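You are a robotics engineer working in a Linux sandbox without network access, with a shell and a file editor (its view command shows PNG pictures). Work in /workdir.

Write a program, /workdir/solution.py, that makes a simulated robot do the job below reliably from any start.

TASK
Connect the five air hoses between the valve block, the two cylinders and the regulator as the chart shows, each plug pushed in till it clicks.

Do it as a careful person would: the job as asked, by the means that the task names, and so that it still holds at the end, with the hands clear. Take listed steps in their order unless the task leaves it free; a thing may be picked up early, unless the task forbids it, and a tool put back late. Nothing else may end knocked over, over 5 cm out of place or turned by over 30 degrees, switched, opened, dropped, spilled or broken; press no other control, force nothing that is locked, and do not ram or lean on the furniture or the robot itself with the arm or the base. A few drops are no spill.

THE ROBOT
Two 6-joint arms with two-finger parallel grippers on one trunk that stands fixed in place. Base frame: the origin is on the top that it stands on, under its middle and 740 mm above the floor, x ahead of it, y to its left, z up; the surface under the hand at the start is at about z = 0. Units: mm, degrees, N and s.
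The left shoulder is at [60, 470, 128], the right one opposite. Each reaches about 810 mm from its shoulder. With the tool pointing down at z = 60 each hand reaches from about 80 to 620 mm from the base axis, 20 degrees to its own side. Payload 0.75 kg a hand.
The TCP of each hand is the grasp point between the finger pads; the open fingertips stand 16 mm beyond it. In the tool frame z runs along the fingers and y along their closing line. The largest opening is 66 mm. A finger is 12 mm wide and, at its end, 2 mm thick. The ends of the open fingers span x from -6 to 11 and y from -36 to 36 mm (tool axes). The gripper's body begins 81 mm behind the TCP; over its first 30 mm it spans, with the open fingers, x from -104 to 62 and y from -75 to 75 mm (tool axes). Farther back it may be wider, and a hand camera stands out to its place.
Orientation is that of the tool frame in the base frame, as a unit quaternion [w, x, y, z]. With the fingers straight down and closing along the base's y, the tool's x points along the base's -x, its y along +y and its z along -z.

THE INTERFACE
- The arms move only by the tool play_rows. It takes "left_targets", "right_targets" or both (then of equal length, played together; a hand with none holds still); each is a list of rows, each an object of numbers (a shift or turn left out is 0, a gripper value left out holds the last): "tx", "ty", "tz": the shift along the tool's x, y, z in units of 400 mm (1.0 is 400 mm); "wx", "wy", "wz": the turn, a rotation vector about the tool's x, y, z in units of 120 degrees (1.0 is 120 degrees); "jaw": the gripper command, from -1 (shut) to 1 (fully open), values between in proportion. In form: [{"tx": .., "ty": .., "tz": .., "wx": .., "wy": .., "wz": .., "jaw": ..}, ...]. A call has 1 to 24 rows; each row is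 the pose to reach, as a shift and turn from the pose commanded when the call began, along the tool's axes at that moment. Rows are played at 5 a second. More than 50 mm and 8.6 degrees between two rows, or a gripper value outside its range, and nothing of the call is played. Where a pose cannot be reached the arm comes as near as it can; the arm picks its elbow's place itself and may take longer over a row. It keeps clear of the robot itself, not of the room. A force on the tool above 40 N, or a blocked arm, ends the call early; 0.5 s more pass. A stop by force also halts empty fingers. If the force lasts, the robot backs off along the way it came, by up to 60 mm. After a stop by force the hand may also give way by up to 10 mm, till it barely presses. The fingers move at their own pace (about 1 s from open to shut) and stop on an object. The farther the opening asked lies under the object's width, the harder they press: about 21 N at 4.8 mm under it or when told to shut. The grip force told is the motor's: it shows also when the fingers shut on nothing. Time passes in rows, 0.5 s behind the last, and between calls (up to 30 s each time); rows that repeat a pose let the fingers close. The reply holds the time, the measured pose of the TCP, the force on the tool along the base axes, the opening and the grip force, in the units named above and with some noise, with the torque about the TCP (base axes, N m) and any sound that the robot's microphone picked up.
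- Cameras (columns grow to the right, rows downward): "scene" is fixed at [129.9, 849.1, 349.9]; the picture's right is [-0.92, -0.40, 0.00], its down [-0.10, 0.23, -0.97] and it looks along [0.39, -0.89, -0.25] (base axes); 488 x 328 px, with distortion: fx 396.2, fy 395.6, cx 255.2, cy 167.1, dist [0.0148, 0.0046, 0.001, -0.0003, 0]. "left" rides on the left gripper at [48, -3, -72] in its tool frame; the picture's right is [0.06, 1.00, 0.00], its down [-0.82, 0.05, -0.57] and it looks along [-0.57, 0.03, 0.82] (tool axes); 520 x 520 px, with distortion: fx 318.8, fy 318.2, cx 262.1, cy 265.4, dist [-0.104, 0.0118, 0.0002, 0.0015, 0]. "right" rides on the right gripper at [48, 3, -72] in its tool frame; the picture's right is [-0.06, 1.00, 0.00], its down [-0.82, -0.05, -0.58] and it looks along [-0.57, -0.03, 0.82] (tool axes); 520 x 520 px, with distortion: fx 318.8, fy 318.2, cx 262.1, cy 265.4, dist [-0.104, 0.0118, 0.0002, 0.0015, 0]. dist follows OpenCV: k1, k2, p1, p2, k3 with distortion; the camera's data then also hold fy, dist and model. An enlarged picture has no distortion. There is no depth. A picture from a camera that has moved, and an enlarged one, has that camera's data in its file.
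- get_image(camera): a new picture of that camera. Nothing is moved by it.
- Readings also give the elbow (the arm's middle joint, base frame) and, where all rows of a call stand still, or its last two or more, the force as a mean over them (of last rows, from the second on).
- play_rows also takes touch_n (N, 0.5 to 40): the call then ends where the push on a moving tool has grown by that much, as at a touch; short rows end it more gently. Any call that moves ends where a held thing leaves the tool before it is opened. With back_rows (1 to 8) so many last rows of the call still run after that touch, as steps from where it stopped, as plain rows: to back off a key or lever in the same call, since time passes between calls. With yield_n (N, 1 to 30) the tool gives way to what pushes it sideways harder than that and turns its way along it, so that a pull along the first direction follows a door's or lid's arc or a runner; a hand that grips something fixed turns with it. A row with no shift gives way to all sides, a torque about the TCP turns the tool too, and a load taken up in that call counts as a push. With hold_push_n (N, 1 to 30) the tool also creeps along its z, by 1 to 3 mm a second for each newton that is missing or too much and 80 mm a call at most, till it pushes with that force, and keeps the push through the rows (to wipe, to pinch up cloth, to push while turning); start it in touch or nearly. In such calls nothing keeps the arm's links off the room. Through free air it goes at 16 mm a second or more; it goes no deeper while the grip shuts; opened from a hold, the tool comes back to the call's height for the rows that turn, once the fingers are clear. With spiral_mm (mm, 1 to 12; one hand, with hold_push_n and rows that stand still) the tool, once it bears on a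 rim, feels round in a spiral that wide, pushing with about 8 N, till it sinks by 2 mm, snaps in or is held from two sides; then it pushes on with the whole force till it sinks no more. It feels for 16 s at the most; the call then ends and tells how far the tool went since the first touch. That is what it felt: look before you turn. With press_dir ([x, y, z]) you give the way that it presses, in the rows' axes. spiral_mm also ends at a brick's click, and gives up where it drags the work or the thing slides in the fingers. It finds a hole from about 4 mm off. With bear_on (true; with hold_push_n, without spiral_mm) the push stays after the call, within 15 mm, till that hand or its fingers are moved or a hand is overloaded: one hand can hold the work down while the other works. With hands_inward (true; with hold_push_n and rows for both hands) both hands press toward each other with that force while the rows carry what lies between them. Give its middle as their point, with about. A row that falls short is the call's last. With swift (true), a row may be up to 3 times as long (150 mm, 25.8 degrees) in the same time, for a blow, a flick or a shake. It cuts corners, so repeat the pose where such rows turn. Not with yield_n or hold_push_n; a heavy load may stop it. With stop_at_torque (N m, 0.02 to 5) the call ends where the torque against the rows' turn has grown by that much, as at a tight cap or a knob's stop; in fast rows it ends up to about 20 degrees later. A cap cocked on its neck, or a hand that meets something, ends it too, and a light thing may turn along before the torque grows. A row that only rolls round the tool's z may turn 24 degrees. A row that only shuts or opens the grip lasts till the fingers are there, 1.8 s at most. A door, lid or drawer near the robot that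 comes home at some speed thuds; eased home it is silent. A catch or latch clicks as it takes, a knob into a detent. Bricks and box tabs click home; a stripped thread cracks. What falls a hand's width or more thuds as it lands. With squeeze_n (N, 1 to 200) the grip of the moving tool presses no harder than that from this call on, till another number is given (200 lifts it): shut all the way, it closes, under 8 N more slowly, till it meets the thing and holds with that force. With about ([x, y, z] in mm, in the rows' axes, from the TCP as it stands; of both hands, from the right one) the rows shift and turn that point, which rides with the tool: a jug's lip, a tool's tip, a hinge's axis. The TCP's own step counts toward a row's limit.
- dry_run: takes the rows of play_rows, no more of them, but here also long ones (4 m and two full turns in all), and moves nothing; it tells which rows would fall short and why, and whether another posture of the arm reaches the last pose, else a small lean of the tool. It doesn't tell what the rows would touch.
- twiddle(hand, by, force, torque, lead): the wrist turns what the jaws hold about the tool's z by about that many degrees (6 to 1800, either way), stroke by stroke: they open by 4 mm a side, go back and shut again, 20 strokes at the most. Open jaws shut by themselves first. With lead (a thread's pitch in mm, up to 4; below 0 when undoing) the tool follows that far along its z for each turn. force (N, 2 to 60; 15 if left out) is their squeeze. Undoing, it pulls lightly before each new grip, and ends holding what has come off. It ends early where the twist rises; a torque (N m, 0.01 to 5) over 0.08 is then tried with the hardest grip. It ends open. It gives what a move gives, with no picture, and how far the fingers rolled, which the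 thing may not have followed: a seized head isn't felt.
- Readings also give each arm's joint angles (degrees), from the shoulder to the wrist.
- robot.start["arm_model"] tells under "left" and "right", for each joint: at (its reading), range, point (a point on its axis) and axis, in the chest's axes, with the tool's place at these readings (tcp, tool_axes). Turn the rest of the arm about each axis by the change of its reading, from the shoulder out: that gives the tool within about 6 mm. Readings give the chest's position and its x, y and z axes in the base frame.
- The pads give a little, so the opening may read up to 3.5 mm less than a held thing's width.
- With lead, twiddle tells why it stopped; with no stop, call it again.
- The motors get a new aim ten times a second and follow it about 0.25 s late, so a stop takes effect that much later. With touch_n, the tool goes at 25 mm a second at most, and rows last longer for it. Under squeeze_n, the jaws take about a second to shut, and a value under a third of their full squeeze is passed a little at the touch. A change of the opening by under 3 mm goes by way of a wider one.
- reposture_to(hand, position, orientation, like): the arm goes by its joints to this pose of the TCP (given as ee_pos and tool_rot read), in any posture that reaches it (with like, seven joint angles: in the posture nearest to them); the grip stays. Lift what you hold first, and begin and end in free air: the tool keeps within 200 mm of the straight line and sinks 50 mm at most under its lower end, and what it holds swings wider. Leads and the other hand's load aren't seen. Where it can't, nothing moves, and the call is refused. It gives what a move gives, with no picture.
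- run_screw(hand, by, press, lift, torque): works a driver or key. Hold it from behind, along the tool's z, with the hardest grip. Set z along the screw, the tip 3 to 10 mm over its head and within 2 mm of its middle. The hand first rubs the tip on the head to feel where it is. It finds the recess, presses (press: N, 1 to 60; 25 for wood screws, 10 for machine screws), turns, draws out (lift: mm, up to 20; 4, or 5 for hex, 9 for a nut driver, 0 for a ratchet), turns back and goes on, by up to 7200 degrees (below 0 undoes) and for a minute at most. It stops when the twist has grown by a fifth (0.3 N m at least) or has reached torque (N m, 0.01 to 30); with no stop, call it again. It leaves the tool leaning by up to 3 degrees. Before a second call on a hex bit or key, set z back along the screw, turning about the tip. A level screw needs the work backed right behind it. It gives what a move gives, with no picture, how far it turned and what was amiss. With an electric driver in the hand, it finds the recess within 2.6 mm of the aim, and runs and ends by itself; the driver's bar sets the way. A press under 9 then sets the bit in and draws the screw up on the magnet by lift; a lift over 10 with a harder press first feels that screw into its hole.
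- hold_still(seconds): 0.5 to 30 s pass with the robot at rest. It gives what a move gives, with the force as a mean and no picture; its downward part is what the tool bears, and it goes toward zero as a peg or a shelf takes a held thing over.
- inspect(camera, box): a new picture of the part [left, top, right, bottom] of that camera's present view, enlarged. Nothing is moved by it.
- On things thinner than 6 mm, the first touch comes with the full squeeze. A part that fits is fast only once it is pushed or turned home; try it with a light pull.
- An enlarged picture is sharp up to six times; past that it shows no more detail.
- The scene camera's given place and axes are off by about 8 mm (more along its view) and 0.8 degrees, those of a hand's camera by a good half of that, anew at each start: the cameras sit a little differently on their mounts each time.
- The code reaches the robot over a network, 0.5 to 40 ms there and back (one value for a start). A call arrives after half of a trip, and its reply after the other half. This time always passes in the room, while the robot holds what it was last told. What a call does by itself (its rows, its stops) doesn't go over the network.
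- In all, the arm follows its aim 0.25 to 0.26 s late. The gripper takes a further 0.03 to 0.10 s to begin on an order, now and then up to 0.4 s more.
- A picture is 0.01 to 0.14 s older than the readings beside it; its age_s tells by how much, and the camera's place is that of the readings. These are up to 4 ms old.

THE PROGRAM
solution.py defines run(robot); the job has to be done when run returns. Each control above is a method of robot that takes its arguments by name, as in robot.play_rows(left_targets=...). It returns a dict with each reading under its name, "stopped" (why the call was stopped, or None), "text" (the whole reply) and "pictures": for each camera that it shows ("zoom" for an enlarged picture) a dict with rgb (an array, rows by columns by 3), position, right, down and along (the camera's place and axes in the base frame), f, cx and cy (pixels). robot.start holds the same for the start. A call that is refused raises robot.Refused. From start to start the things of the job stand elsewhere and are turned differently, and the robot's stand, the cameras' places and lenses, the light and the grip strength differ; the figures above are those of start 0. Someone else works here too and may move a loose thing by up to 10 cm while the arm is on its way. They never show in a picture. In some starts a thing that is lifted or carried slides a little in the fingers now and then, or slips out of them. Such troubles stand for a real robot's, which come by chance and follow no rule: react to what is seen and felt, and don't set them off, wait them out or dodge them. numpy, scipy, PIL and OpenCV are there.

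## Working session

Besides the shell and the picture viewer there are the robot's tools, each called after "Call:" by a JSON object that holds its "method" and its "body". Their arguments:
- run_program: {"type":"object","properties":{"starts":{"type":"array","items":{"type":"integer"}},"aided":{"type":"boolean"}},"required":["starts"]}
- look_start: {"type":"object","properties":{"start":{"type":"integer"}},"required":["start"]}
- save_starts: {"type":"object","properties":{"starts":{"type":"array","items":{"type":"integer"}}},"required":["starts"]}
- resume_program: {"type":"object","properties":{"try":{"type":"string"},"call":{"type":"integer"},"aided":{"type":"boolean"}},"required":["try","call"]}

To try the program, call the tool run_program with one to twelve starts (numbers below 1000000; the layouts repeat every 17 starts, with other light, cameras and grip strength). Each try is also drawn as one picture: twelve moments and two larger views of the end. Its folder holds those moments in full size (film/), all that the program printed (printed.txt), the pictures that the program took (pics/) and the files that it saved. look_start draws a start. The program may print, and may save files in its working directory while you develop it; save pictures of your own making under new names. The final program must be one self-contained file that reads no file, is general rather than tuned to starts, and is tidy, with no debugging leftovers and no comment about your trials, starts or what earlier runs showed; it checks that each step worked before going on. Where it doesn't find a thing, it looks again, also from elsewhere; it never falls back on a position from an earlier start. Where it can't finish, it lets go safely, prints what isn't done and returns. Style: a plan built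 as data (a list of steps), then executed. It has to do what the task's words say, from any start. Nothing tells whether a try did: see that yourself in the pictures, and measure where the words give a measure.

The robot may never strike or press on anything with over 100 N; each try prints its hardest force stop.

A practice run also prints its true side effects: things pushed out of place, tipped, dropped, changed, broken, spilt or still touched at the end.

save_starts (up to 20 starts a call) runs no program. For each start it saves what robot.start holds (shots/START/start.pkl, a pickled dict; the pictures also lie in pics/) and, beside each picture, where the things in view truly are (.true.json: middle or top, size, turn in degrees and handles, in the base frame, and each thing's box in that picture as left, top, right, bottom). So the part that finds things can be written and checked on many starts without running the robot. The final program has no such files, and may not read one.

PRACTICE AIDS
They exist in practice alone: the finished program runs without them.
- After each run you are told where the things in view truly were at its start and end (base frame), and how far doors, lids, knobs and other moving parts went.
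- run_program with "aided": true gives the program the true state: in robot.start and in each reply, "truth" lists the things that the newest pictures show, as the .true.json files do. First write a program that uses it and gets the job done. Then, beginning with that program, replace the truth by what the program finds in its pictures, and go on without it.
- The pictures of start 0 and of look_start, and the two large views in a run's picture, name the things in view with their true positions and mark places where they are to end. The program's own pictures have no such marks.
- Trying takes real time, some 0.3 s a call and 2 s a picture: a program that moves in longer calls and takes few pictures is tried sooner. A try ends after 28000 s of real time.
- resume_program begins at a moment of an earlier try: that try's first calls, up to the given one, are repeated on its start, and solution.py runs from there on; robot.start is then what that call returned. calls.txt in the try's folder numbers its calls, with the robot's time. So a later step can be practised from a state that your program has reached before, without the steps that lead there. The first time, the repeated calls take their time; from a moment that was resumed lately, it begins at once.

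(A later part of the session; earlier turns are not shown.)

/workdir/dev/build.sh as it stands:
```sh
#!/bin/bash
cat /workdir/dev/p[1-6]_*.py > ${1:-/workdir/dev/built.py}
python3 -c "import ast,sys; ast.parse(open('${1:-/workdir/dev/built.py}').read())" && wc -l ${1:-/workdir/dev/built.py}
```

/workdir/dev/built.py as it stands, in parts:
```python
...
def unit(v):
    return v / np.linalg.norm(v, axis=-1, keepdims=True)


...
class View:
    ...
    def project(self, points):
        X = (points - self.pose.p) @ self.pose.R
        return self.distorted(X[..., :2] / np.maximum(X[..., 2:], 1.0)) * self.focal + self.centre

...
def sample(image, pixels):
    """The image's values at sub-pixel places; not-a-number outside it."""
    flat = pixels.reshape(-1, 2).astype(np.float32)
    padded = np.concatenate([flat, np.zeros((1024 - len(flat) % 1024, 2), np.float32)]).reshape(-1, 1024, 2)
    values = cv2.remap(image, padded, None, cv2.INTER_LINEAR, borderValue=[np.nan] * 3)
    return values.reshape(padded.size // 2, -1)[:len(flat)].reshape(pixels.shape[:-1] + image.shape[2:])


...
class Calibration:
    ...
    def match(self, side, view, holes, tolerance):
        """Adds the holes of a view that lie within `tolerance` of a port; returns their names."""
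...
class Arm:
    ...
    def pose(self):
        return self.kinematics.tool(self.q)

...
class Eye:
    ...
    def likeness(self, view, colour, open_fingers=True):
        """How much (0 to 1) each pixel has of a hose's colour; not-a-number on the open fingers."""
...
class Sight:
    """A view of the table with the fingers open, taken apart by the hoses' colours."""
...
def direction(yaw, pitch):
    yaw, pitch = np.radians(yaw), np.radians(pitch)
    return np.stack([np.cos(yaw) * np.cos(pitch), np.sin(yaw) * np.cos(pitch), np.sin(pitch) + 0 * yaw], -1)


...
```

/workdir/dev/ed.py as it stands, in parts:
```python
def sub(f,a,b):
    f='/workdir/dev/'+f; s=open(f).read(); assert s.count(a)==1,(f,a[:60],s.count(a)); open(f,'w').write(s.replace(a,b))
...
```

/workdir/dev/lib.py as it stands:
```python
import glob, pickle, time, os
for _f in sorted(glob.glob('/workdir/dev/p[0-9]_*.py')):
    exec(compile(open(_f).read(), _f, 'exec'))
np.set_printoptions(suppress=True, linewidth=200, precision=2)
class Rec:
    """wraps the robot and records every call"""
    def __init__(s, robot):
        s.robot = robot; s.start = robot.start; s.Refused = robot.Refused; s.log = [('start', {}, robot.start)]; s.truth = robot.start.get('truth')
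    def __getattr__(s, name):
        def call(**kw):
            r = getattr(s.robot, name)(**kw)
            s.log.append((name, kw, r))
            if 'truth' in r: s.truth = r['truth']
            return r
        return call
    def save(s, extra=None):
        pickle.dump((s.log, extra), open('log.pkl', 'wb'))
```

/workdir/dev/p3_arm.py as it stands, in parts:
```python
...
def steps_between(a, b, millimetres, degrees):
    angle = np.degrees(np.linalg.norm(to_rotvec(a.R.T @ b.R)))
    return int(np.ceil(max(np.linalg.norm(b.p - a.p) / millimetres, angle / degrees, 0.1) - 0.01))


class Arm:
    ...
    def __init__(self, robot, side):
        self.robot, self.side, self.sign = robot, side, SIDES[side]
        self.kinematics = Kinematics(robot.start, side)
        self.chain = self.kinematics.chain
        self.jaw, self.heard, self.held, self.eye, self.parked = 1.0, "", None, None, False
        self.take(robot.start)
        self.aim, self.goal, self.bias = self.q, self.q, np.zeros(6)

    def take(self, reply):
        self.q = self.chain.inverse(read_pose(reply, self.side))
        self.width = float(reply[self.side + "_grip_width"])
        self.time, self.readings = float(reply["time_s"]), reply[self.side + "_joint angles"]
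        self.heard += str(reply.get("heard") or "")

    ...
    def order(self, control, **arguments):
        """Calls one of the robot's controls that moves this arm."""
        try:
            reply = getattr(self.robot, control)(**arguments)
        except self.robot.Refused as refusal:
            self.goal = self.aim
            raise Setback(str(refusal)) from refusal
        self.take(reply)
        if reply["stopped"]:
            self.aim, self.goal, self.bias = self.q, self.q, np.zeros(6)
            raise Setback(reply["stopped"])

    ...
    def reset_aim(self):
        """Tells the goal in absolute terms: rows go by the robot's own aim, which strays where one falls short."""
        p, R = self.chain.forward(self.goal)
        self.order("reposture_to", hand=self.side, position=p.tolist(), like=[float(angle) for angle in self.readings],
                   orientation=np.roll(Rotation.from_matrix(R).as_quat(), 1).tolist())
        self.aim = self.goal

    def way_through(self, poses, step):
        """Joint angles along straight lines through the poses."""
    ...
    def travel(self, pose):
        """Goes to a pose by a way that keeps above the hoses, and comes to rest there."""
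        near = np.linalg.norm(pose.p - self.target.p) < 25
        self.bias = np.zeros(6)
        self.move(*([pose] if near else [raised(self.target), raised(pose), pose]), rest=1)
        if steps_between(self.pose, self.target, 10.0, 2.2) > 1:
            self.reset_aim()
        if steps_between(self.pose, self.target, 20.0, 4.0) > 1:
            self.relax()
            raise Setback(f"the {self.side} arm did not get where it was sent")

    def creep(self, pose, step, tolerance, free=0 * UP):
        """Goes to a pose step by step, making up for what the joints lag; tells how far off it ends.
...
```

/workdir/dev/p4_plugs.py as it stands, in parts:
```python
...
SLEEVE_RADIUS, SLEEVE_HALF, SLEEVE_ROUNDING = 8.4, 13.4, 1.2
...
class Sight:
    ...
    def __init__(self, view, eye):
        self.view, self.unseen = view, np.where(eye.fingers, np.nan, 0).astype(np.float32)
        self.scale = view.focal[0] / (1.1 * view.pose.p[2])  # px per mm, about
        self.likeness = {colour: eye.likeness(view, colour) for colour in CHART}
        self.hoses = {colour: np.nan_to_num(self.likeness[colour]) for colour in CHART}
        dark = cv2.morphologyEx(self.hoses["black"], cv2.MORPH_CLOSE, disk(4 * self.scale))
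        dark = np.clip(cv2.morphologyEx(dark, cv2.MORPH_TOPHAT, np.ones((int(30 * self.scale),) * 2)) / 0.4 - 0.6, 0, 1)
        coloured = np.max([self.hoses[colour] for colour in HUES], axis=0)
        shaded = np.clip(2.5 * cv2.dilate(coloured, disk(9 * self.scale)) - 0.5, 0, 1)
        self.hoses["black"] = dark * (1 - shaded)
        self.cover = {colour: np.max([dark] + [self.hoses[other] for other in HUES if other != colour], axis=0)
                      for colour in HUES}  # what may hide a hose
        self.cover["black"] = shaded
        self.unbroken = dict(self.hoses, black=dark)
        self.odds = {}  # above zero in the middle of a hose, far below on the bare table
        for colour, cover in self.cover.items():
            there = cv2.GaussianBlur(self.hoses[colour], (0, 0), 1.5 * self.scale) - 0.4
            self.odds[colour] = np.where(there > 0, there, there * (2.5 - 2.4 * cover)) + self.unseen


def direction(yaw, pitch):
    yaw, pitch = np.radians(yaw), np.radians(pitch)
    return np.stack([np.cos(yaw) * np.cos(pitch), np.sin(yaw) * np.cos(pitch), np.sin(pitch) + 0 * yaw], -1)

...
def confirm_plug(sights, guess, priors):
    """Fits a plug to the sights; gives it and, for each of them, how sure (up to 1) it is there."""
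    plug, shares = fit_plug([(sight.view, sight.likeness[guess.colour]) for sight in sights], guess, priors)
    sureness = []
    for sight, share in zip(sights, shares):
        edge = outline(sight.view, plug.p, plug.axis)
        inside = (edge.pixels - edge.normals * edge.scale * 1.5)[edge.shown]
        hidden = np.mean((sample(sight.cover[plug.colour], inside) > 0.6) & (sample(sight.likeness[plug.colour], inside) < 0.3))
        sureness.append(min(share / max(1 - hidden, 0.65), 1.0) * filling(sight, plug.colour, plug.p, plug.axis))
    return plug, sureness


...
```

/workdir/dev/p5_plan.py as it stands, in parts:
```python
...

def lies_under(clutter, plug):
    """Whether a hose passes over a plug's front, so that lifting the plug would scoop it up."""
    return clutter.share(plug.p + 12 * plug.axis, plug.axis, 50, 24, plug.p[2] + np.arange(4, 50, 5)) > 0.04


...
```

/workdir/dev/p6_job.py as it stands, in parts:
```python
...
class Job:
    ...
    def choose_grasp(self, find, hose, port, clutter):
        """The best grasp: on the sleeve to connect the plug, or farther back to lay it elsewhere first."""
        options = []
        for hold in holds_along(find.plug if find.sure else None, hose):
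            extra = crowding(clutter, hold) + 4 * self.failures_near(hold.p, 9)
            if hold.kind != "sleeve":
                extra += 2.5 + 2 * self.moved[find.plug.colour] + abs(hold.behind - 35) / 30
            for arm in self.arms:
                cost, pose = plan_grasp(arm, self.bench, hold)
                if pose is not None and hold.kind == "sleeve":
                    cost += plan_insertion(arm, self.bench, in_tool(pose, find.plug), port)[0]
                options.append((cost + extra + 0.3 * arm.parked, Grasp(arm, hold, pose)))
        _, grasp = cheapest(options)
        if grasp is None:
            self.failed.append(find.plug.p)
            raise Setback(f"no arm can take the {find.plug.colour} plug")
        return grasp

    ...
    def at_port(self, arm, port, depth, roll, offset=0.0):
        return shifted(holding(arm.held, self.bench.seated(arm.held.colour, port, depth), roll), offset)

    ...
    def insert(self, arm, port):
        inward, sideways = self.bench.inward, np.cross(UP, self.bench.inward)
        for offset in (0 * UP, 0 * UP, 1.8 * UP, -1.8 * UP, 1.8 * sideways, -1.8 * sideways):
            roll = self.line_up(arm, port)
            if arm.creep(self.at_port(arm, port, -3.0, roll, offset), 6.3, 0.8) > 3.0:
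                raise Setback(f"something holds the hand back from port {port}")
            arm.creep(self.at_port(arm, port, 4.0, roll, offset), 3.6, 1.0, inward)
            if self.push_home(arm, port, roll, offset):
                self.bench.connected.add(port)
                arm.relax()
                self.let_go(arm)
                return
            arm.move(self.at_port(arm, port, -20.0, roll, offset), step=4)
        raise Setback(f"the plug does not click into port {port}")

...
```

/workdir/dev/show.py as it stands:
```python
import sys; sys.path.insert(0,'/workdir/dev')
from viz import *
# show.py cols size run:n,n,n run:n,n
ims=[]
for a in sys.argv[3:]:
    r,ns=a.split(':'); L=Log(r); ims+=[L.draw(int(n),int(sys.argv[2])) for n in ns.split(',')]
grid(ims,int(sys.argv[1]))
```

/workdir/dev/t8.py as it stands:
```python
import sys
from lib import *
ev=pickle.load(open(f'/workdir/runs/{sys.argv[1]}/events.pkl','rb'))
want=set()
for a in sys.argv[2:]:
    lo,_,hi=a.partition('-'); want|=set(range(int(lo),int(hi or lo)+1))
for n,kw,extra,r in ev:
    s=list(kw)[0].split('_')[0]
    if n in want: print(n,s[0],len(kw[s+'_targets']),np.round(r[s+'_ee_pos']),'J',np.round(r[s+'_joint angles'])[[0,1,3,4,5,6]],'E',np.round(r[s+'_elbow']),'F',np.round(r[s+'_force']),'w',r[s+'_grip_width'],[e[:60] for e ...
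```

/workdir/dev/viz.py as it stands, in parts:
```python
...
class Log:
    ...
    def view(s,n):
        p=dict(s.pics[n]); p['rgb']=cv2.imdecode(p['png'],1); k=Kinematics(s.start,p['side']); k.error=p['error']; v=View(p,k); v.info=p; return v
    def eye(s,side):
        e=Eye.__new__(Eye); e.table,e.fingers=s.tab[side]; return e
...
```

View /workdir/runs/019_start30/film.png

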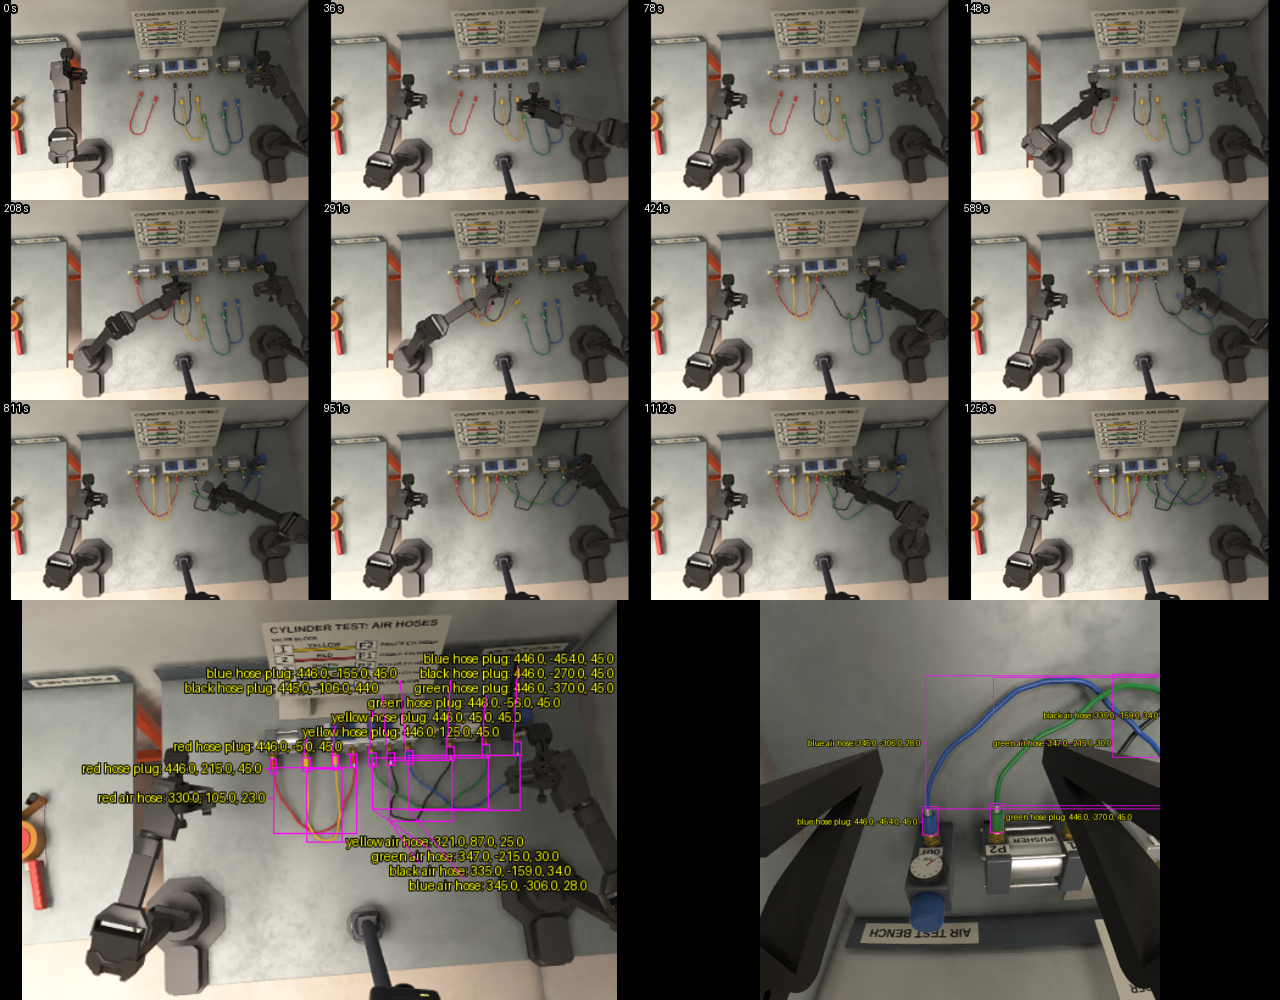

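```bash
cd /workdir; ls runs/019_start30/ runs/019_start30/film; python3 dev/show.py 3 420 019_start30:838,840,843,845,848,504 2>&1 | tail -3; python3 - <<'P'
import pickle
s,p,t=pickle.load(open('/workdir/runs/019_start30/log.pkl','rb')); print([k for k in p if k>820 or 470<k<512])
P
```

```text
runs/019_start30/:
calls.txt
events.pkl
film
film.png
log.pkl
pics
printed.txt
solution.py
trace.txt

runs/019_start30/film:
00_0s.png
01_36s.png
02_78s.png
03_148s.png
04_208s.png
05_291s.png
06_424s.png
07_589s.png
08_811s.png
09_951s.png
10_1112s.png
11_1256s.png
[483, 484, 486, 487, 504, 507, 509, 511, 826, 828, 830, 833, 837, 840, 843, 846, 848, 850]
```

```bash
cd /workdir; python3 dev/show.py 3 430 019_start30:483,484,504,837,840,843 2>&1 | tail -3
```

```text
(no output)
```

View /workdir/v/m.png

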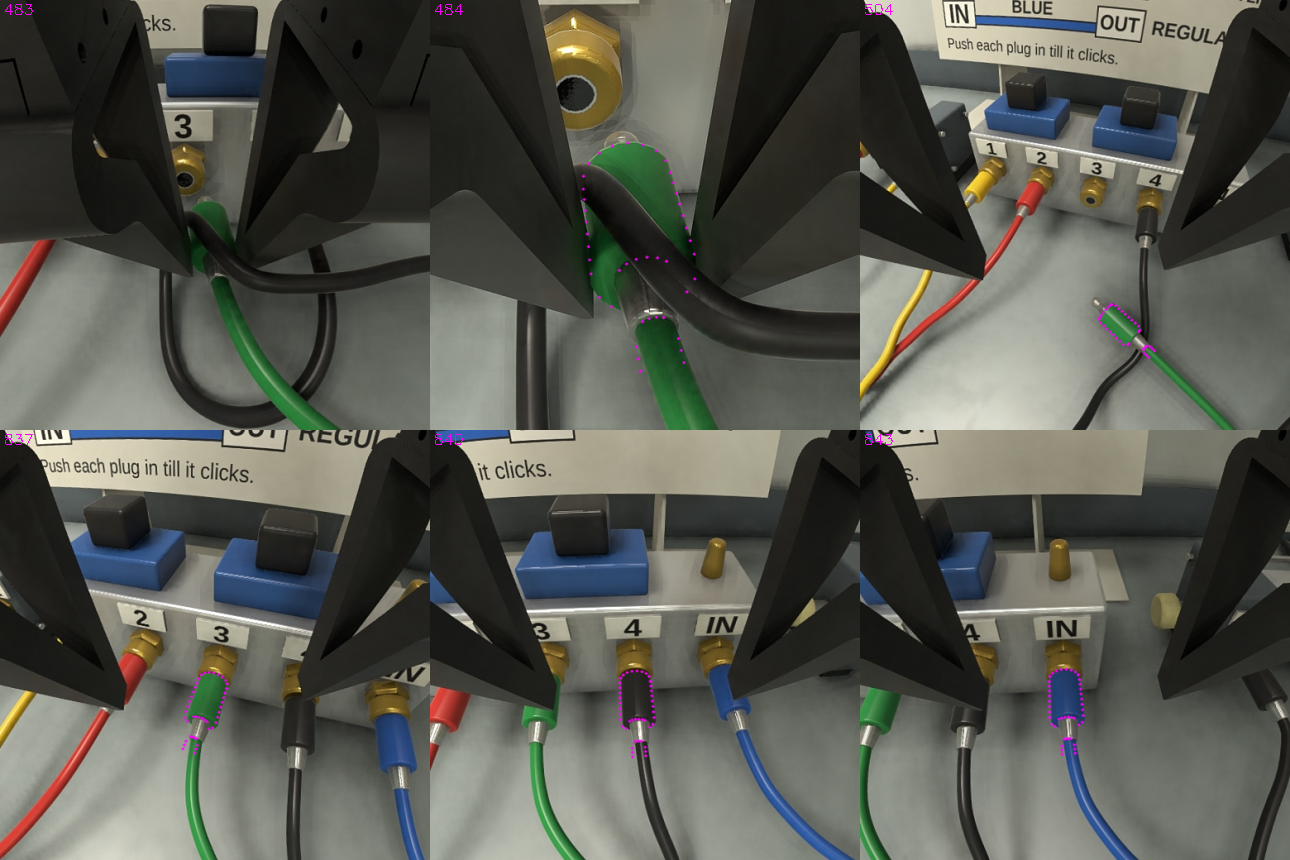

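```bash
cd /workdir; python3 - <<'P'
import pickle
s,p,t=pickle.load(open('/workdir/runs/019_start30/log.pkl','rb')); print([k for k in p if 385<k<485])
P
python3 dev/show.py 3 430 019_start30:394,400,414,464,468,470 2>&1 | tail -3;  python3 dev/t8.py 019_start30 478-483 | cut -c1-220
```

```text
[389, 391, 394, 396, 398, 400, 417, 418, 420, 421, 441, 443, 445, 447, 449, 451, 453, 455, 458, 460, 464, 466, 468, 470, 483, 484]
478 r 2 [ 248. -197.   19.] J [ 56.   1. 136.  -2.  25.   4.] E [  97. -416.  428.] F [-2. -5.  3.] w 26.2 []
479 r 2 [ 248. -196.   19.] J [ 56.   1. 136.  -2.  25.   4.] E [  97. -416.  428.] F [-2. -4.  2.] w 15.9 []
480 r 12 [ 236. -228.   87.] J [ 55. -15. 137.  -2.  39.   2.] E [  48. -489.  434.] F [12.  1. -5.] w 16.0 []
481 r 12 [399. -77.  80.] J [ 56.  30.  77. -19.  66.  63.] E [ 175. -302.  357.] F [ -6. -17.  -1.] w 16.0 []
482 r 6 [410. -73.  51.] J [ 55.  34.  77. -20.  62.  63.] E [ 184. -294.  347.] F [ -6. -13.  -0.] w 15.9 []
```

View /workdir/v/m.png

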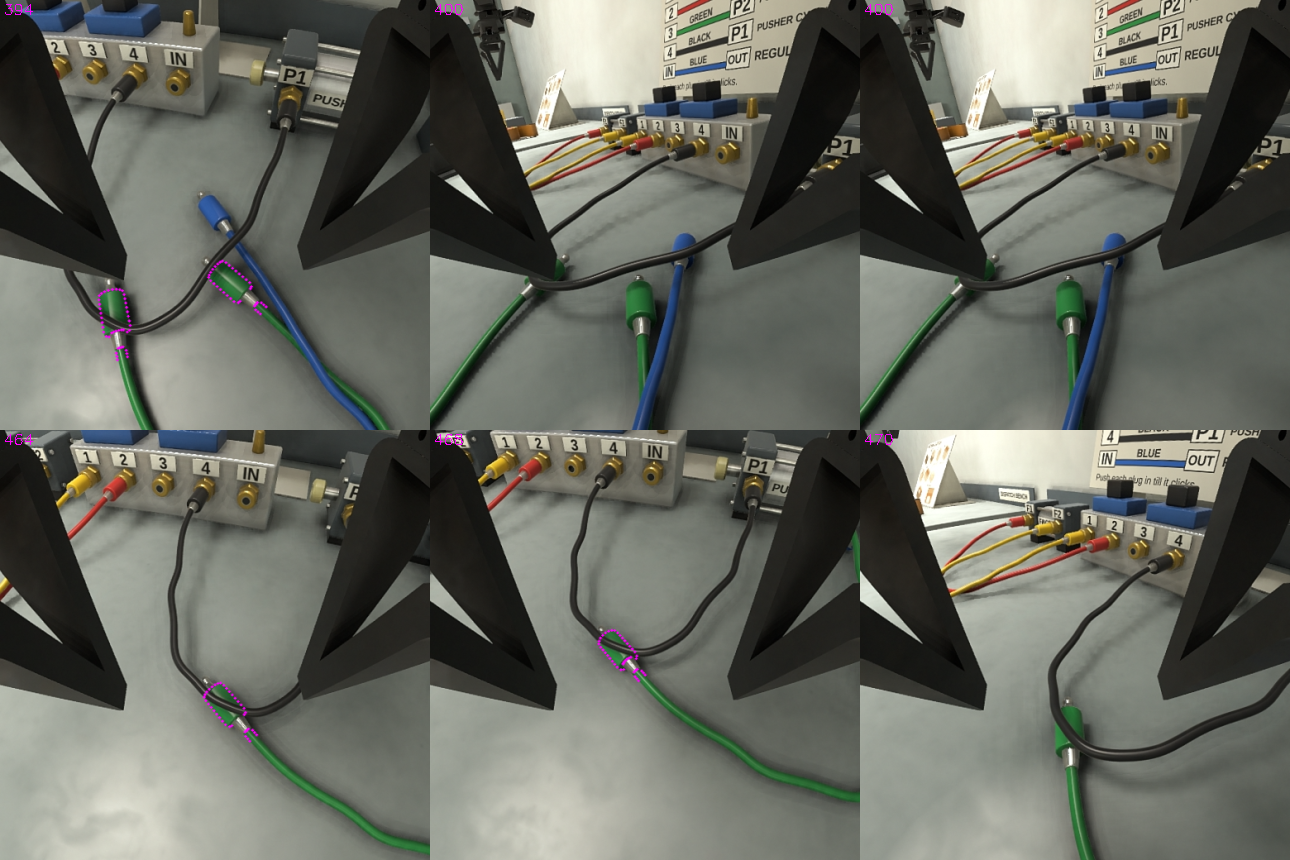

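```bash
cd /workdir; python3 dev/show.py 3 430 019_start17:469,475,513,517,519,554 2>&1 | tail -3; cp v/m.png v/m1.png; python3 dev/t8.py 019_start17 526-535 | cut -c1-220;  python3 dev/show.py 3 430 019_start30:611,615,617,638,642,644 2>&1 | tail -3; python3 dev/t8.py 019_start30 650-658 | cut -c1-220
```

```text
526 r 2 [ 443. -305.   36.] J [ 35.  16. 112. -34.  48.  98.] E [ 175. -388.  398.] F [0. 1. 4.] w 18.4 []
527 r 2 [ 446. -307.   29.] J [ 34.  17. 112. -35.  47.  98.] E [ 181. -389.  398.] F [2. 2. 4.] w 18.4 []
528 r 2 [ 446. -309.   29.] J [ 34.  17. 112. -35.  47.  98.] E [ 180. -387.  397.] F [3. 3. 3.] w 18.4 []
529 r 2 [ 446. -309.   28.] J [ 34.  17. 112. -35.  47.  98.] E [ 180. -387.  397.] F [3. 3. 1.] w 4.5 []
530 r 16 [ 326. -307.   19.] J [ 49.  -0. 147. -75.  30. 122.] E [  96. -426.  430.] F [1. 2. 4.] w 4.5 ['heard: pop']
531 r 2 [ 326. -305.   18.] J [ 50.  -0. 147. -76.  30. 122.] E [  97. -426.  426.] F [0. 1. 5.] w 18.6 []
532 r 3 [ 308. -304.   45.] J [ 54.  -7. 148. -65.  34. 114.] E [  76. -450.  432.] F [ 6.  5. -5.] w 18.1 []
533 r 3 [ 281. -284.   94.] J [ 64. -15. 143. -51.  48. 104.] E [  51. -489.  434.] F [-1. -5. -2.] w 18.0 []
534 r 1 [ 280. -282.   96.] J [ 64. -15. 142. -50.  49. 104.] E [  51. -489.  434.] F [-2. -6. -2.] w 66.0 ['heard: thud']
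535 r 10 [ 300. -398.  215.] J [ 18. -22. 114.  -1.  85.  18.] E [   7. -485.  425.] F [-2. -1. -5.] w 66.0 []
650 r 2 [ 374. -358.   53.] J [ 37.   7. 122. -36.  59. 114.] E [ 139. -410.  417.] F [1. 1. 3.] w 18.1 []
651 r 2 [ 376. -360.   48.] J [ 37.   8. 123. -36.  58. 114.] E [ 143. -407.  418.] F [1. 1. 4.] w 18.1 []
652 r 2 [ 379. -362.   43.] J [ 36.   9. 123. -37.  57. 114.] E [ 146. -408.  418.] F [1. 1. 3.] w 18.1 []
653 r 2 [ 380. -364.   43.] J [ 36.   9. 123. -37.  57. 114.] E [ 146. -408.  417.] F [ 2. -1.  2.] w 4.9 []
654 r 12 [ 320. -389.   20.] J [ 34.  -8. 151. -56.  28.  98.] E [  76. -458.  430.] F [2. 2. 3.] w 4.3 ['heard: pop']
655 r 2 [ 319. -389.   20.] J [ 34.  -8. 151. -56.  28.  98.] E [  76. -458.  430.] F [ 1.  0. -0.] w 17.6 []
656 r 3 [ 303. -387.   47.] J [ 38. -16. 151. -46.  35.  88.] E [  39. -489.  434.] F [ 3.  1. -6.] w 17.7 []
657 r 2 [ 308. -346.   93.] J [ 45. -17. 140. -36.  48.  82.] E [  39. -491.  434.] F [-3. -3. -2.] w 17.6 []
658 r 1 [ 308. -346.   94.] J [ 45. -17. 140. -36.  49.  82.] E [  39. -491.  434.] F [-2. -1.  1.] w 65.9 []
```

View /workdir/v/m1.png

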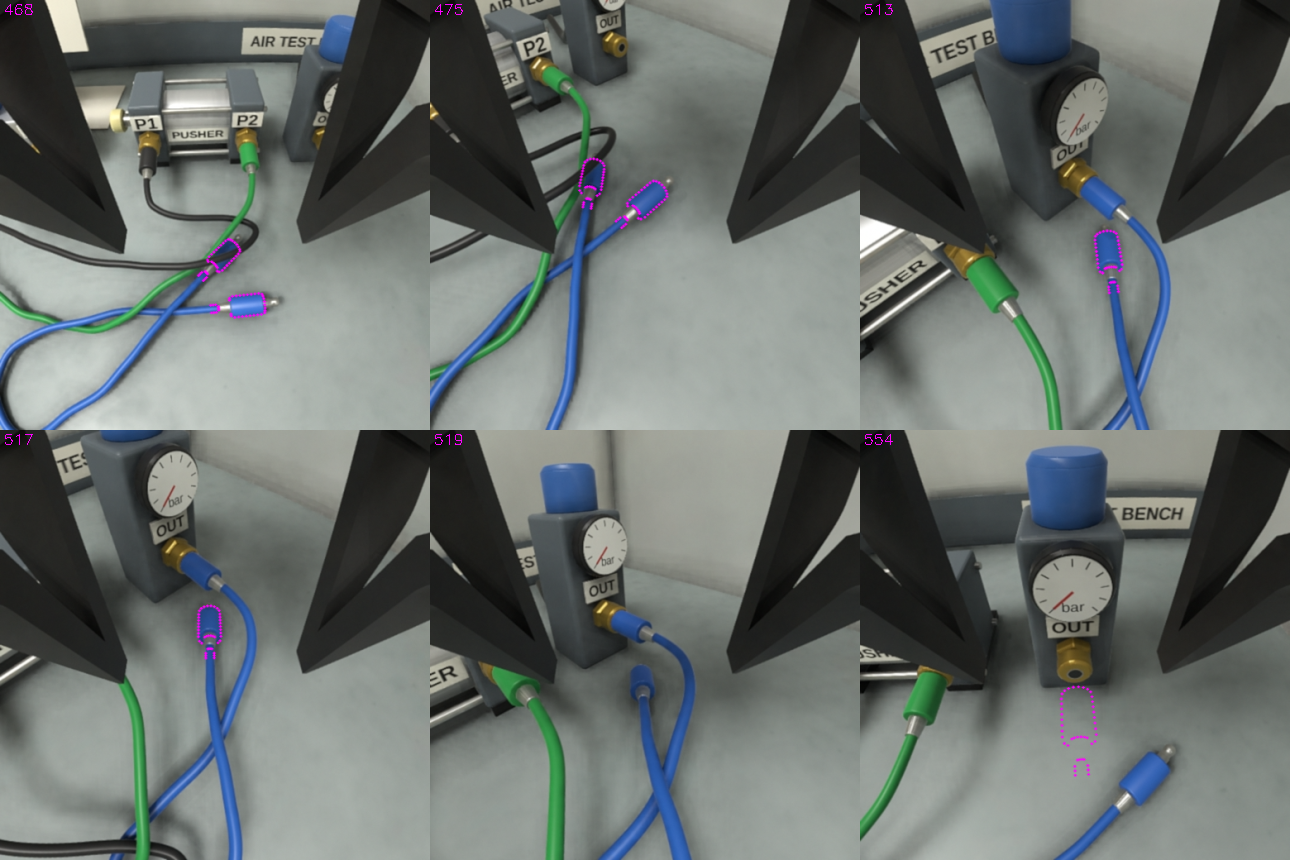

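View /workdir/v/m.png

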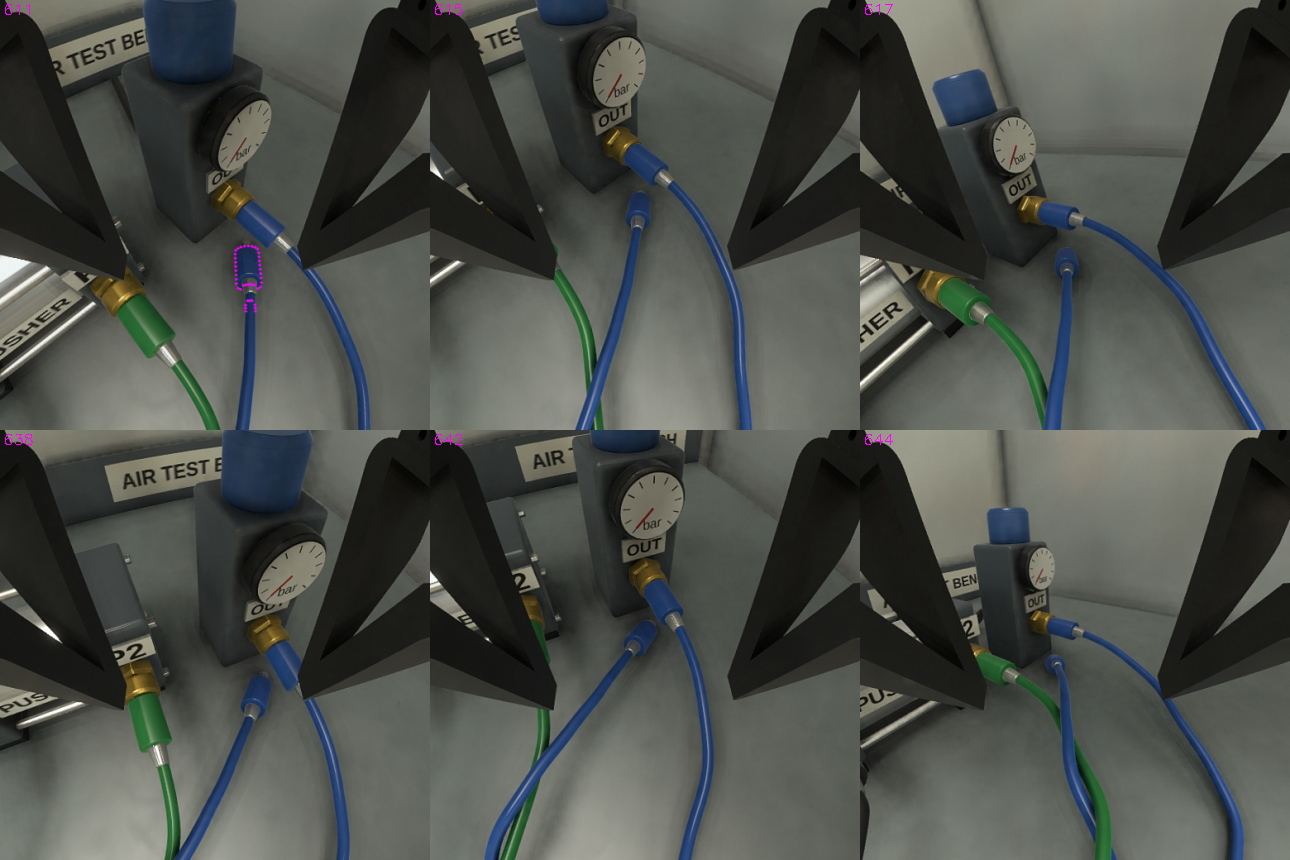

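```bash
cd /workdir/dev; cat lib.py; cat show.py; cat t10.py | head -50
```

```text
import glob, pickle, time, os
for _f in sorted(glob.glob('/workdir/dev/p[0-9]_*.py')):
    exec(compile(open(_f).read(), _f, 'exec'))
np.set_printoptions(suppress=True, linewidth=200, precision=2)
class Rec:
    """wraps the robot and records every call"""
    def __init__(s, robot):
        s.robot = robot; s.start = robot.start; s.Refused = robot.Refused; s.log = [('start', {}, robot.start)]; s.truth = robot.start.get('truth')
    def __getattr__(s, name):
        def call(**kw):
            r = getattr(s.robot, name)(**kw)
            s.log.append((name, kw, r))
            if 'truth' in r: s.truth = r['truth']
            return r
        return call
    def save(s, extra=None):
        pickle.dump((s.log, extra), open('log.pkl', 'wb'))
import sys; sys.path.insert(0,'/workdir/dev')
from viz import *
# show.py cols size run:n,n,n run:n,n
ims=[]
for a in sys.argv[3:]:
    r,ns=a.split(':'); L=Log(r); ims+=[L.draw(int(n),int(sys.argv[2])) for n in ns.split(',')]
grid(ims,int(sys.argv[1]))
import sys
from viz import *
ims=[]
for d in sys.argv[1:]:
    L=Log(d+'/'[:0]) if False else None
    L=Log.__new__(Log); L.start,L.pics,L.tab=pickle.load(open(f'/workdir/runs/{d}/log.pkl','rb'))
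    ns=[n for n in L.pics if L.pics[n].get('bench') is not None and L.pics[n]['side']=='right' and 'dist' in L.pics[n]]
    b=L.pics[ns[-1]]['bench']
    vs=sorted([L.view(n) for n in ns],key=lambda v:v.pose.p[1]-v.pose.p[2]*1.2)[:3]
    xs,ys=np.meshgrid(np.arange(200,-420,-2.5),np.arange(-250,-900,-2.5),indexing='ij')
    P=np.stack([xs+b[0],ys+b[1],0*xs],-1); im=np.zeros(P.shape,np.float32)
    for v in vs[::-1]:
        px=v.project(P); s=sample(v.rgb.astype(np.float32),px); f=sample(np.where(L.tab['right'][1],np.nan,0).astype(np.float32),px)
        ok=np.isfinite(s[...,0])&np.isfinite(f)&(v.depth(P)>20); im[ok]=s[ok]
    im=im[...,::-1].astype(np.uint8).copy()
    for y in (-500,-600,-700): cv2.line(im,(int((-250-y)/2.5),0),(int((-250-y)/2.5),20),(255,0,255))
    cv2.putText(im,f'{d[9:]} y{b[1]:.0f}',(3,240),0,.5,(255,0,255),1); ims.append(im)
grid(ims,4)
```

```bash
cd /workdir/dev; cat viz.py; cat > t11.py <<'P'
# overlaid measure on all examined plugs
import sys,re,glob
from viz import *
from multiprocessing import Pool
def hidden_share(sight, plug):
    near = unit(np.cross(plug.axis, np.cross(sight.view.pose.p - plug.p, plug.axis)))
    pixels = sight.view.project(plug.p + SLEEVE_RADIUS * near + np.outer(np.linspace(-11, 11, 12), plug.axis))
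    return np.mean((sample(sight.cover[plug.colour], pixels) > 0.6) & (sample(sight.likeness[plug.colour], pixels) < 0.3))
full={c[:3]:c for c in CHART}
def one(run):
    L=Log(run); out=[]
    T=open(f'/workdir/runs/{run}/trace.txt').read().split('\n')
    for i,l in enumerate(T):
        m=re.match(r'#\[(\d+)\] (\w+) ([-\d,]+) ([-\d,]+)$',l)
        if not m: continue
        n=int(m[1]); ns=sorted(k for k in L.pics if k<=n)[-3:]
        p=Plug(full[m[2]],np.array(eval(m[3]),float),direction(*np.array(eval(m[4]),float)))
        S=[L.sight(k) for k in ns]
        h=[hidden_share(s,p) for s in S]
        nxt=next((x for x in T[i:i+5] if x.startswith('+ >')),'')
        out.append((run,ns,m[2],np.round(h,2),nxt))
    return out
if __name__=='__main__':
    runs=[r.split('/')[-1] for r in sorted(glob.glob('/workdir/runs/01[89]_*'))]
    R=sum(Pool(8).map(one,runs),[])
    print(len(R))
    for r in R:
        if np.sort(r[3])[1]>0: print(*r)
P
grep -n "def \|class " viz.py; nproc
```

```text
from lib import *
def load004(s):
    log=pickle.load(open(f'/workdir/runs/004_start{s}/log.pkl','rb')); err,bench=pickle.load(open('/workdir/dev/cal004.pkl','rb'))[s]
    st=log[0]['r']; kin={k:Kinematics(st,k) for k in SIDES}
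    for k in kin: kin[k].error=err[k]
    views={k:[View(e['r']['pictures'][k],kin[k]) for e in log if e['kind']=='pic' and e['cam']==k] for k in SIDES}
    return st,views,bench
def crop(view,like,plug,half=32,S=260,ferrule=False,label=''):
    c=view.project(plug.p); r=half*view.focal[0]/view.depth(plug.p); k=S/(2*r)
    M=np.array([[-k,0,S/2+k*c[0]],[0,-k,S/2+k*c[1]]])
    a=cv2.warpAffine(view.rgb[...,::-1],M,(S,S),flags=cv2.INTER_CUBIC); b=cv2.cvtColor(cv2.warpAffine((np.clip(np.nan_to_num(like,nan=.2)/1.3,0,1)*255).astype(np.uint8),M,(S,S)),cv2.COLOR_GRAY2BGR)
    o=outline(view,plug.p,plug.axis); px=o.pixels[o.shown]; e,_,f,_=find_edges(like,o,1.0)
    for im in (a,b):
        for p in px: cv2.circle(im,tuple(np.round((M@[*p,1])*16).astype(int).tolist()),20,(255,0,255),-1,cv2.LINE_AA,4)
    for p in e[f]: cv2.circle(b,tuple(np.round((M@[*p,1])*16).astype(int).tolist()),20,(0,200,0),-1,cv2.LINE_AA,4)
    cv2.putText(a,label,(2,12),0,0.42,(255,255,0),1)
    return np.vstack([a,b])
def grid(ims,cols,name='/workdir/v/m.png'):
    ims=list(ims)
    while len(ims)%cols: ims.append(np.zeros_like(ims[0]))
    cv2.imwrite(name,np.vstack([np.hstack(ims[i:i+cols]) for i in range(0,len(ims),cols)]))
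class Log:
    def __init__(s,run):
        f=f'/workdir/runs/{run}/log.pkl'; s.start,s.pics,s.tab=pickle.load(open(f,'rb'))
    def view(s,n):
        p=dict(s.pics[n]); p['rgb']=cv2.imdecode(p['png'],1); k=Kinematics(s.start,p['side']); k.error=p['error']; v=View(p,k); v.info=p; return v
    def eye(s,side):
        e=Eye.__new__(Eye); e.table,e.fingers=s.tab[side]; return e
    def draw(s,n,S=390,marks=True):
        n=max(k for k in s.pics if k<=n); v=s.view(n); im=v.rgb[...,::-1].copy()
        if marks:
            for p,sh in v.info.get('found',[]):
                o=outline(v,p[1],p[2])
                for q in o.pixels[o.shown]: cv2.circle(im,tuple(np.round(q*16).astype(int).tolist()),18,(255,0,255),-1,cv2.LINE_AA,4)
        im=cv2.resize(np.rot90(im,2).copy(),(S,S),interpolation=cv2.INTER_AREA); cv2.putText(im,str(n),(3,14),0,.5,(255,0,255),1); return im
2:def load004(s):
8:def crop(view,like,plug,half=32,S=260,ferrule=False,label=''):
18:def grid(ims,cols,name='/workdir/v/m.png'):
22:class Log:
23:    def __init__(s,run):
25:    def view(s,n):
27:    def eye(s,side):
29:    def draw(s,n,S=390,marks=True):
2
```

```bash
cd /workdir/dev; cat >> viz.py <<'P'
    def sight(s,n):
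        v=s.view(n); return Sight(v,s.eye(v.info['side']))
P
sed -i 's/Pool(8)/Pool(2)/' t11.py; time python3 t11.py | cut -c1-200
```

```text
335
018_start0 [147, 149, 151] yel [0.33 0.25 0.33] + >F2 L hose36 c0.0 p35
018_start1 [194, 196, 198] gre [0.25 0.33 0.25] + >3 R hose36 c0.0 p20
018_start1 [505, 507, 509] blu [0.33 0.08 0.  ] + >IN R hose36 c0.0 p26
018_start1 [530, 532, 534] blu [0.25 0.25 0.25] + >IN R sleeve0 c2.3 p20
018_start10 [365, 367, 369] yel [0.25 0.25 0.25] + >F2 R hose36 c0.0 p25
018_start10 [601, 603, 605] blu [0.25 0.17 0.  ] + >IN R sleeve0 c2.1 p20
018_start10 [690, 692, 694] blu [1.   0.17 1.  ] + >IN R sleeve0 c5.0 p26
018_start15 [524, 526, 528] blu [0.25 0.33 0.25] + >IN R hose36 c0.0 p20
018_start2 [406, 408, 410] yel [0.17 0.17 0.25] + >1 L hose36 c0.0 p25
018_start2 [543, 545, 547] blu [0.25 0.25 0.25] + >IN R sleeve0 c2.7 p20
018_start2 [568, 570, 572] blu [0.25 0.25 0.25] + >IN R hose36 c0.0 p20
018_start3 [416, 418, 420] red [0.17 0.08 0.25] + >F1 L hose36 c0.0 p30
018_start3 [637, 639, 641] blu [0.33 0.33 0.42] + >IN R ferrule22 c0.6 p25
018_start5 [480, 482, 484] blu [0.25 0.42 0.42] + >IN R hose36 c0.1 p26
018_start5 [505, 507, 509] blu [0.25 0.25 0.33] + >IN R sleeve0 c3.1 p26
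018_start6 [334, 336, 338] yel [0.17 0.42 0.33] + >F2 L hose60 c0.0 p30
018_start6 [490, 492, 494] blu [0.33 0.08 0.  ] + >IN R hose36 c0.0 p25
018_start6 [518, 520, 522] blu [0.25 0.25 0.25] + >IN R sleeve0 c2.7 p26
018_start6 [543, 545, 547] blu [0.25 0.25 0.25] + >IN R hose36 c0.0 p25
018_start7 [574, 576, 578] blu [0.25 0.25 0.33] + >IN R hose36 c0.0 p25
018_start7 [599, 601, 603] blu [0.25 0.25 0.25] + >IN R sleeve0 c3.2 p25
018_start8 [505, 507, 509] blu [0.33 0.42 0.25] + >IN R hose36 c0.0 p25
019_start11 [508, 510, 512] blu [0.25 0.33 0.25] + >IN R sleeve0 c3.3 p25
019_start12 [512, 514, 516] blu [0.5  0.   0.33] + >IN R hose36 c0.0 p25
019_start12 [537, 539, 541] blu [0.25 0.33 0.42] + >IN R hose36 c0.0 p20
019_start12 [562, 564, 566] blu [0.25 0.25 0.17] + >IN R sleeve0 c1.5 p20
019_start14 [529, 531, 533] blu [0.17 0.17 0.25] + >IN R hose36 c0.1 p26
019_start17 [360, 362, 364] yel [0.33 0.33 0.33] + >F2 L hose36 c0.0 p35
019_start22 [472, 474, 476] blu [0.   0.58 0.33] + >IN R hose36 c0.0 p31
019_start22 [522, 524, 526] blu [0.25 0.25 0.17] + >IN R sleeve0 c2.4 p20
019_start27 [369, 371, 373] yel [0.25 0.25 0.25] + >F2 R hose36 c0.0 p25
019_start28 [537, 539, 541] blu [0.25 0.33 0.25] + >IN R sleeve0 c2.9 p25
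019_start30 [464, 466, 468] gre [0.58 0.5  0.5 ] + >3 R sleeve0 c0.6 p20
real	2m22.198s
user	4m5.945s
sys	0m2.664s
```

```bash
cd /workdir/dev; cat > /tmp/e.py <<'P'
import sys; sys.path.insert(0,'/workdir/dev')
from ed import *
sub('p5_plan.py','''def lies_under(clutter, plug):''','''def overlaid(sights, plug):
    """How much of a sleeve's length other hoses hide in most of the sights."""
    shares = []
    for sight in sights:
        near = unit(np.cross(plug.axis, np.cross(sight.view.pose.p - plug.p, plug.axis)))
        pixels = sight.view.project(plug.p + SLEEVE_RADIUS * near + np.outer(np.linspace(-11, 11, 12), plug.axis))
        shares.append(np.mean(sight.hides(plug.colour, pixels)))
    return np.median(shares)


def lies_under(clutter, plug):''')
sub('p4_plugs.py','''            self.odds[colour] = np.where(there > 0, there, there * (2.5 - 2.4 * cover)) + self.unseen
''','''            self.odds[colour] = np.where(there > 0, there, there * (2.5 - 2.4 * cover)) + self.unseen

    def hides(self, colour, pixels):
        """Whether these pixels show another hose in place of the colour."""
        return (sample(self.cover[colour], pixels) > 0.6) & (sample(self.likeness[colour], pixels) < 0.3)
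''')
sub('p4_plugs.py','''        hidden = np.mean((sample(sight.cover[plug.colour], inside) > 0.6) & (sample(sight.likeness[plug.colour], inside) < 0.3))
''','''        hidden = np.mean(sight.hides(plug.colour, inside))
''')
sub('p6_job.py','''            if hold.kind != "sleeve":
                extra += 2.5''','''            if hold.kind == "sleeve":
                extra += 8 * overlaid(find.sights, find.plug)
            else:
                extra += 2.5''')
sub('p6_job.py','''            if arm.creep(self.at_port(arm, port, -3.0, roll, offset), 6.3, 0.8) > 3.0:
''','''            if all(arm.creep(self.at_port(arm, port, -3.0, roll, offset), 6.3, 0.8) > 2.5 for _ in range(2)):
''')
sub('p3_arm.py','''        self.jaw, self.heard, self.held, self.eye, self.parked = 1.0, "", None, None, False
''','''        self.jaw, self.heard, self.held, self.eye = 1.0, "", None, None
        self.parked = self.astray = False
''')
sub('p3_arm.py','''        self.take(reply)
        if reply["stopped"]:''','''        self.take(reply)
        self.astray |= bool(reply["stopped"]) or "out of reach" in reply["text"]
        if reply["stopped"]:''')
sub('p3_arm.py','''        self.aim = self.goal

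''','''        self.aim, self.astray = self.goal, False

''')
sub('p3_arm.py','''        if steps_between(self.pose, self.target, 10.0, 2.2) > 1:
            self.reset_aim()
        if steps_between(self.pose, self.target, 20.0, 4.0) > 1:''','''        if self.astray or steps_between(self.pose, self.target, 22.0, 3.0) > 1:
            self.reset_aim()
        if steps_between(self.pose, self.target, 32.0, 5.0) > 1:''')
P
python3 /tmp/e.py; ./build.sh; cat ed.py; grep -h "crept" ../runs/019_*/trace.txt | wc -l
```

```text
1743 /workdir/dev/built.py
def sub(f,a,b):
    f='/workdir/dev/'+f; s=open(f).read(); assert s.count(a)==1,(f,a[:60],s.count(a)); open(f,'w').write(s.replace(a,b))
def cut(f,a,b,new):
    """replaces from the start of a up to the start of b"""
    f='/workdir/dev/'+f; s=open(f).read(); assert s.count(a)==1,(f,a,s.count(a)); i=s.index(a); j=len(s) if b is None else s.index(b,i+1); open(f,'w').write(s[:i]+new+s[j:])
586
```

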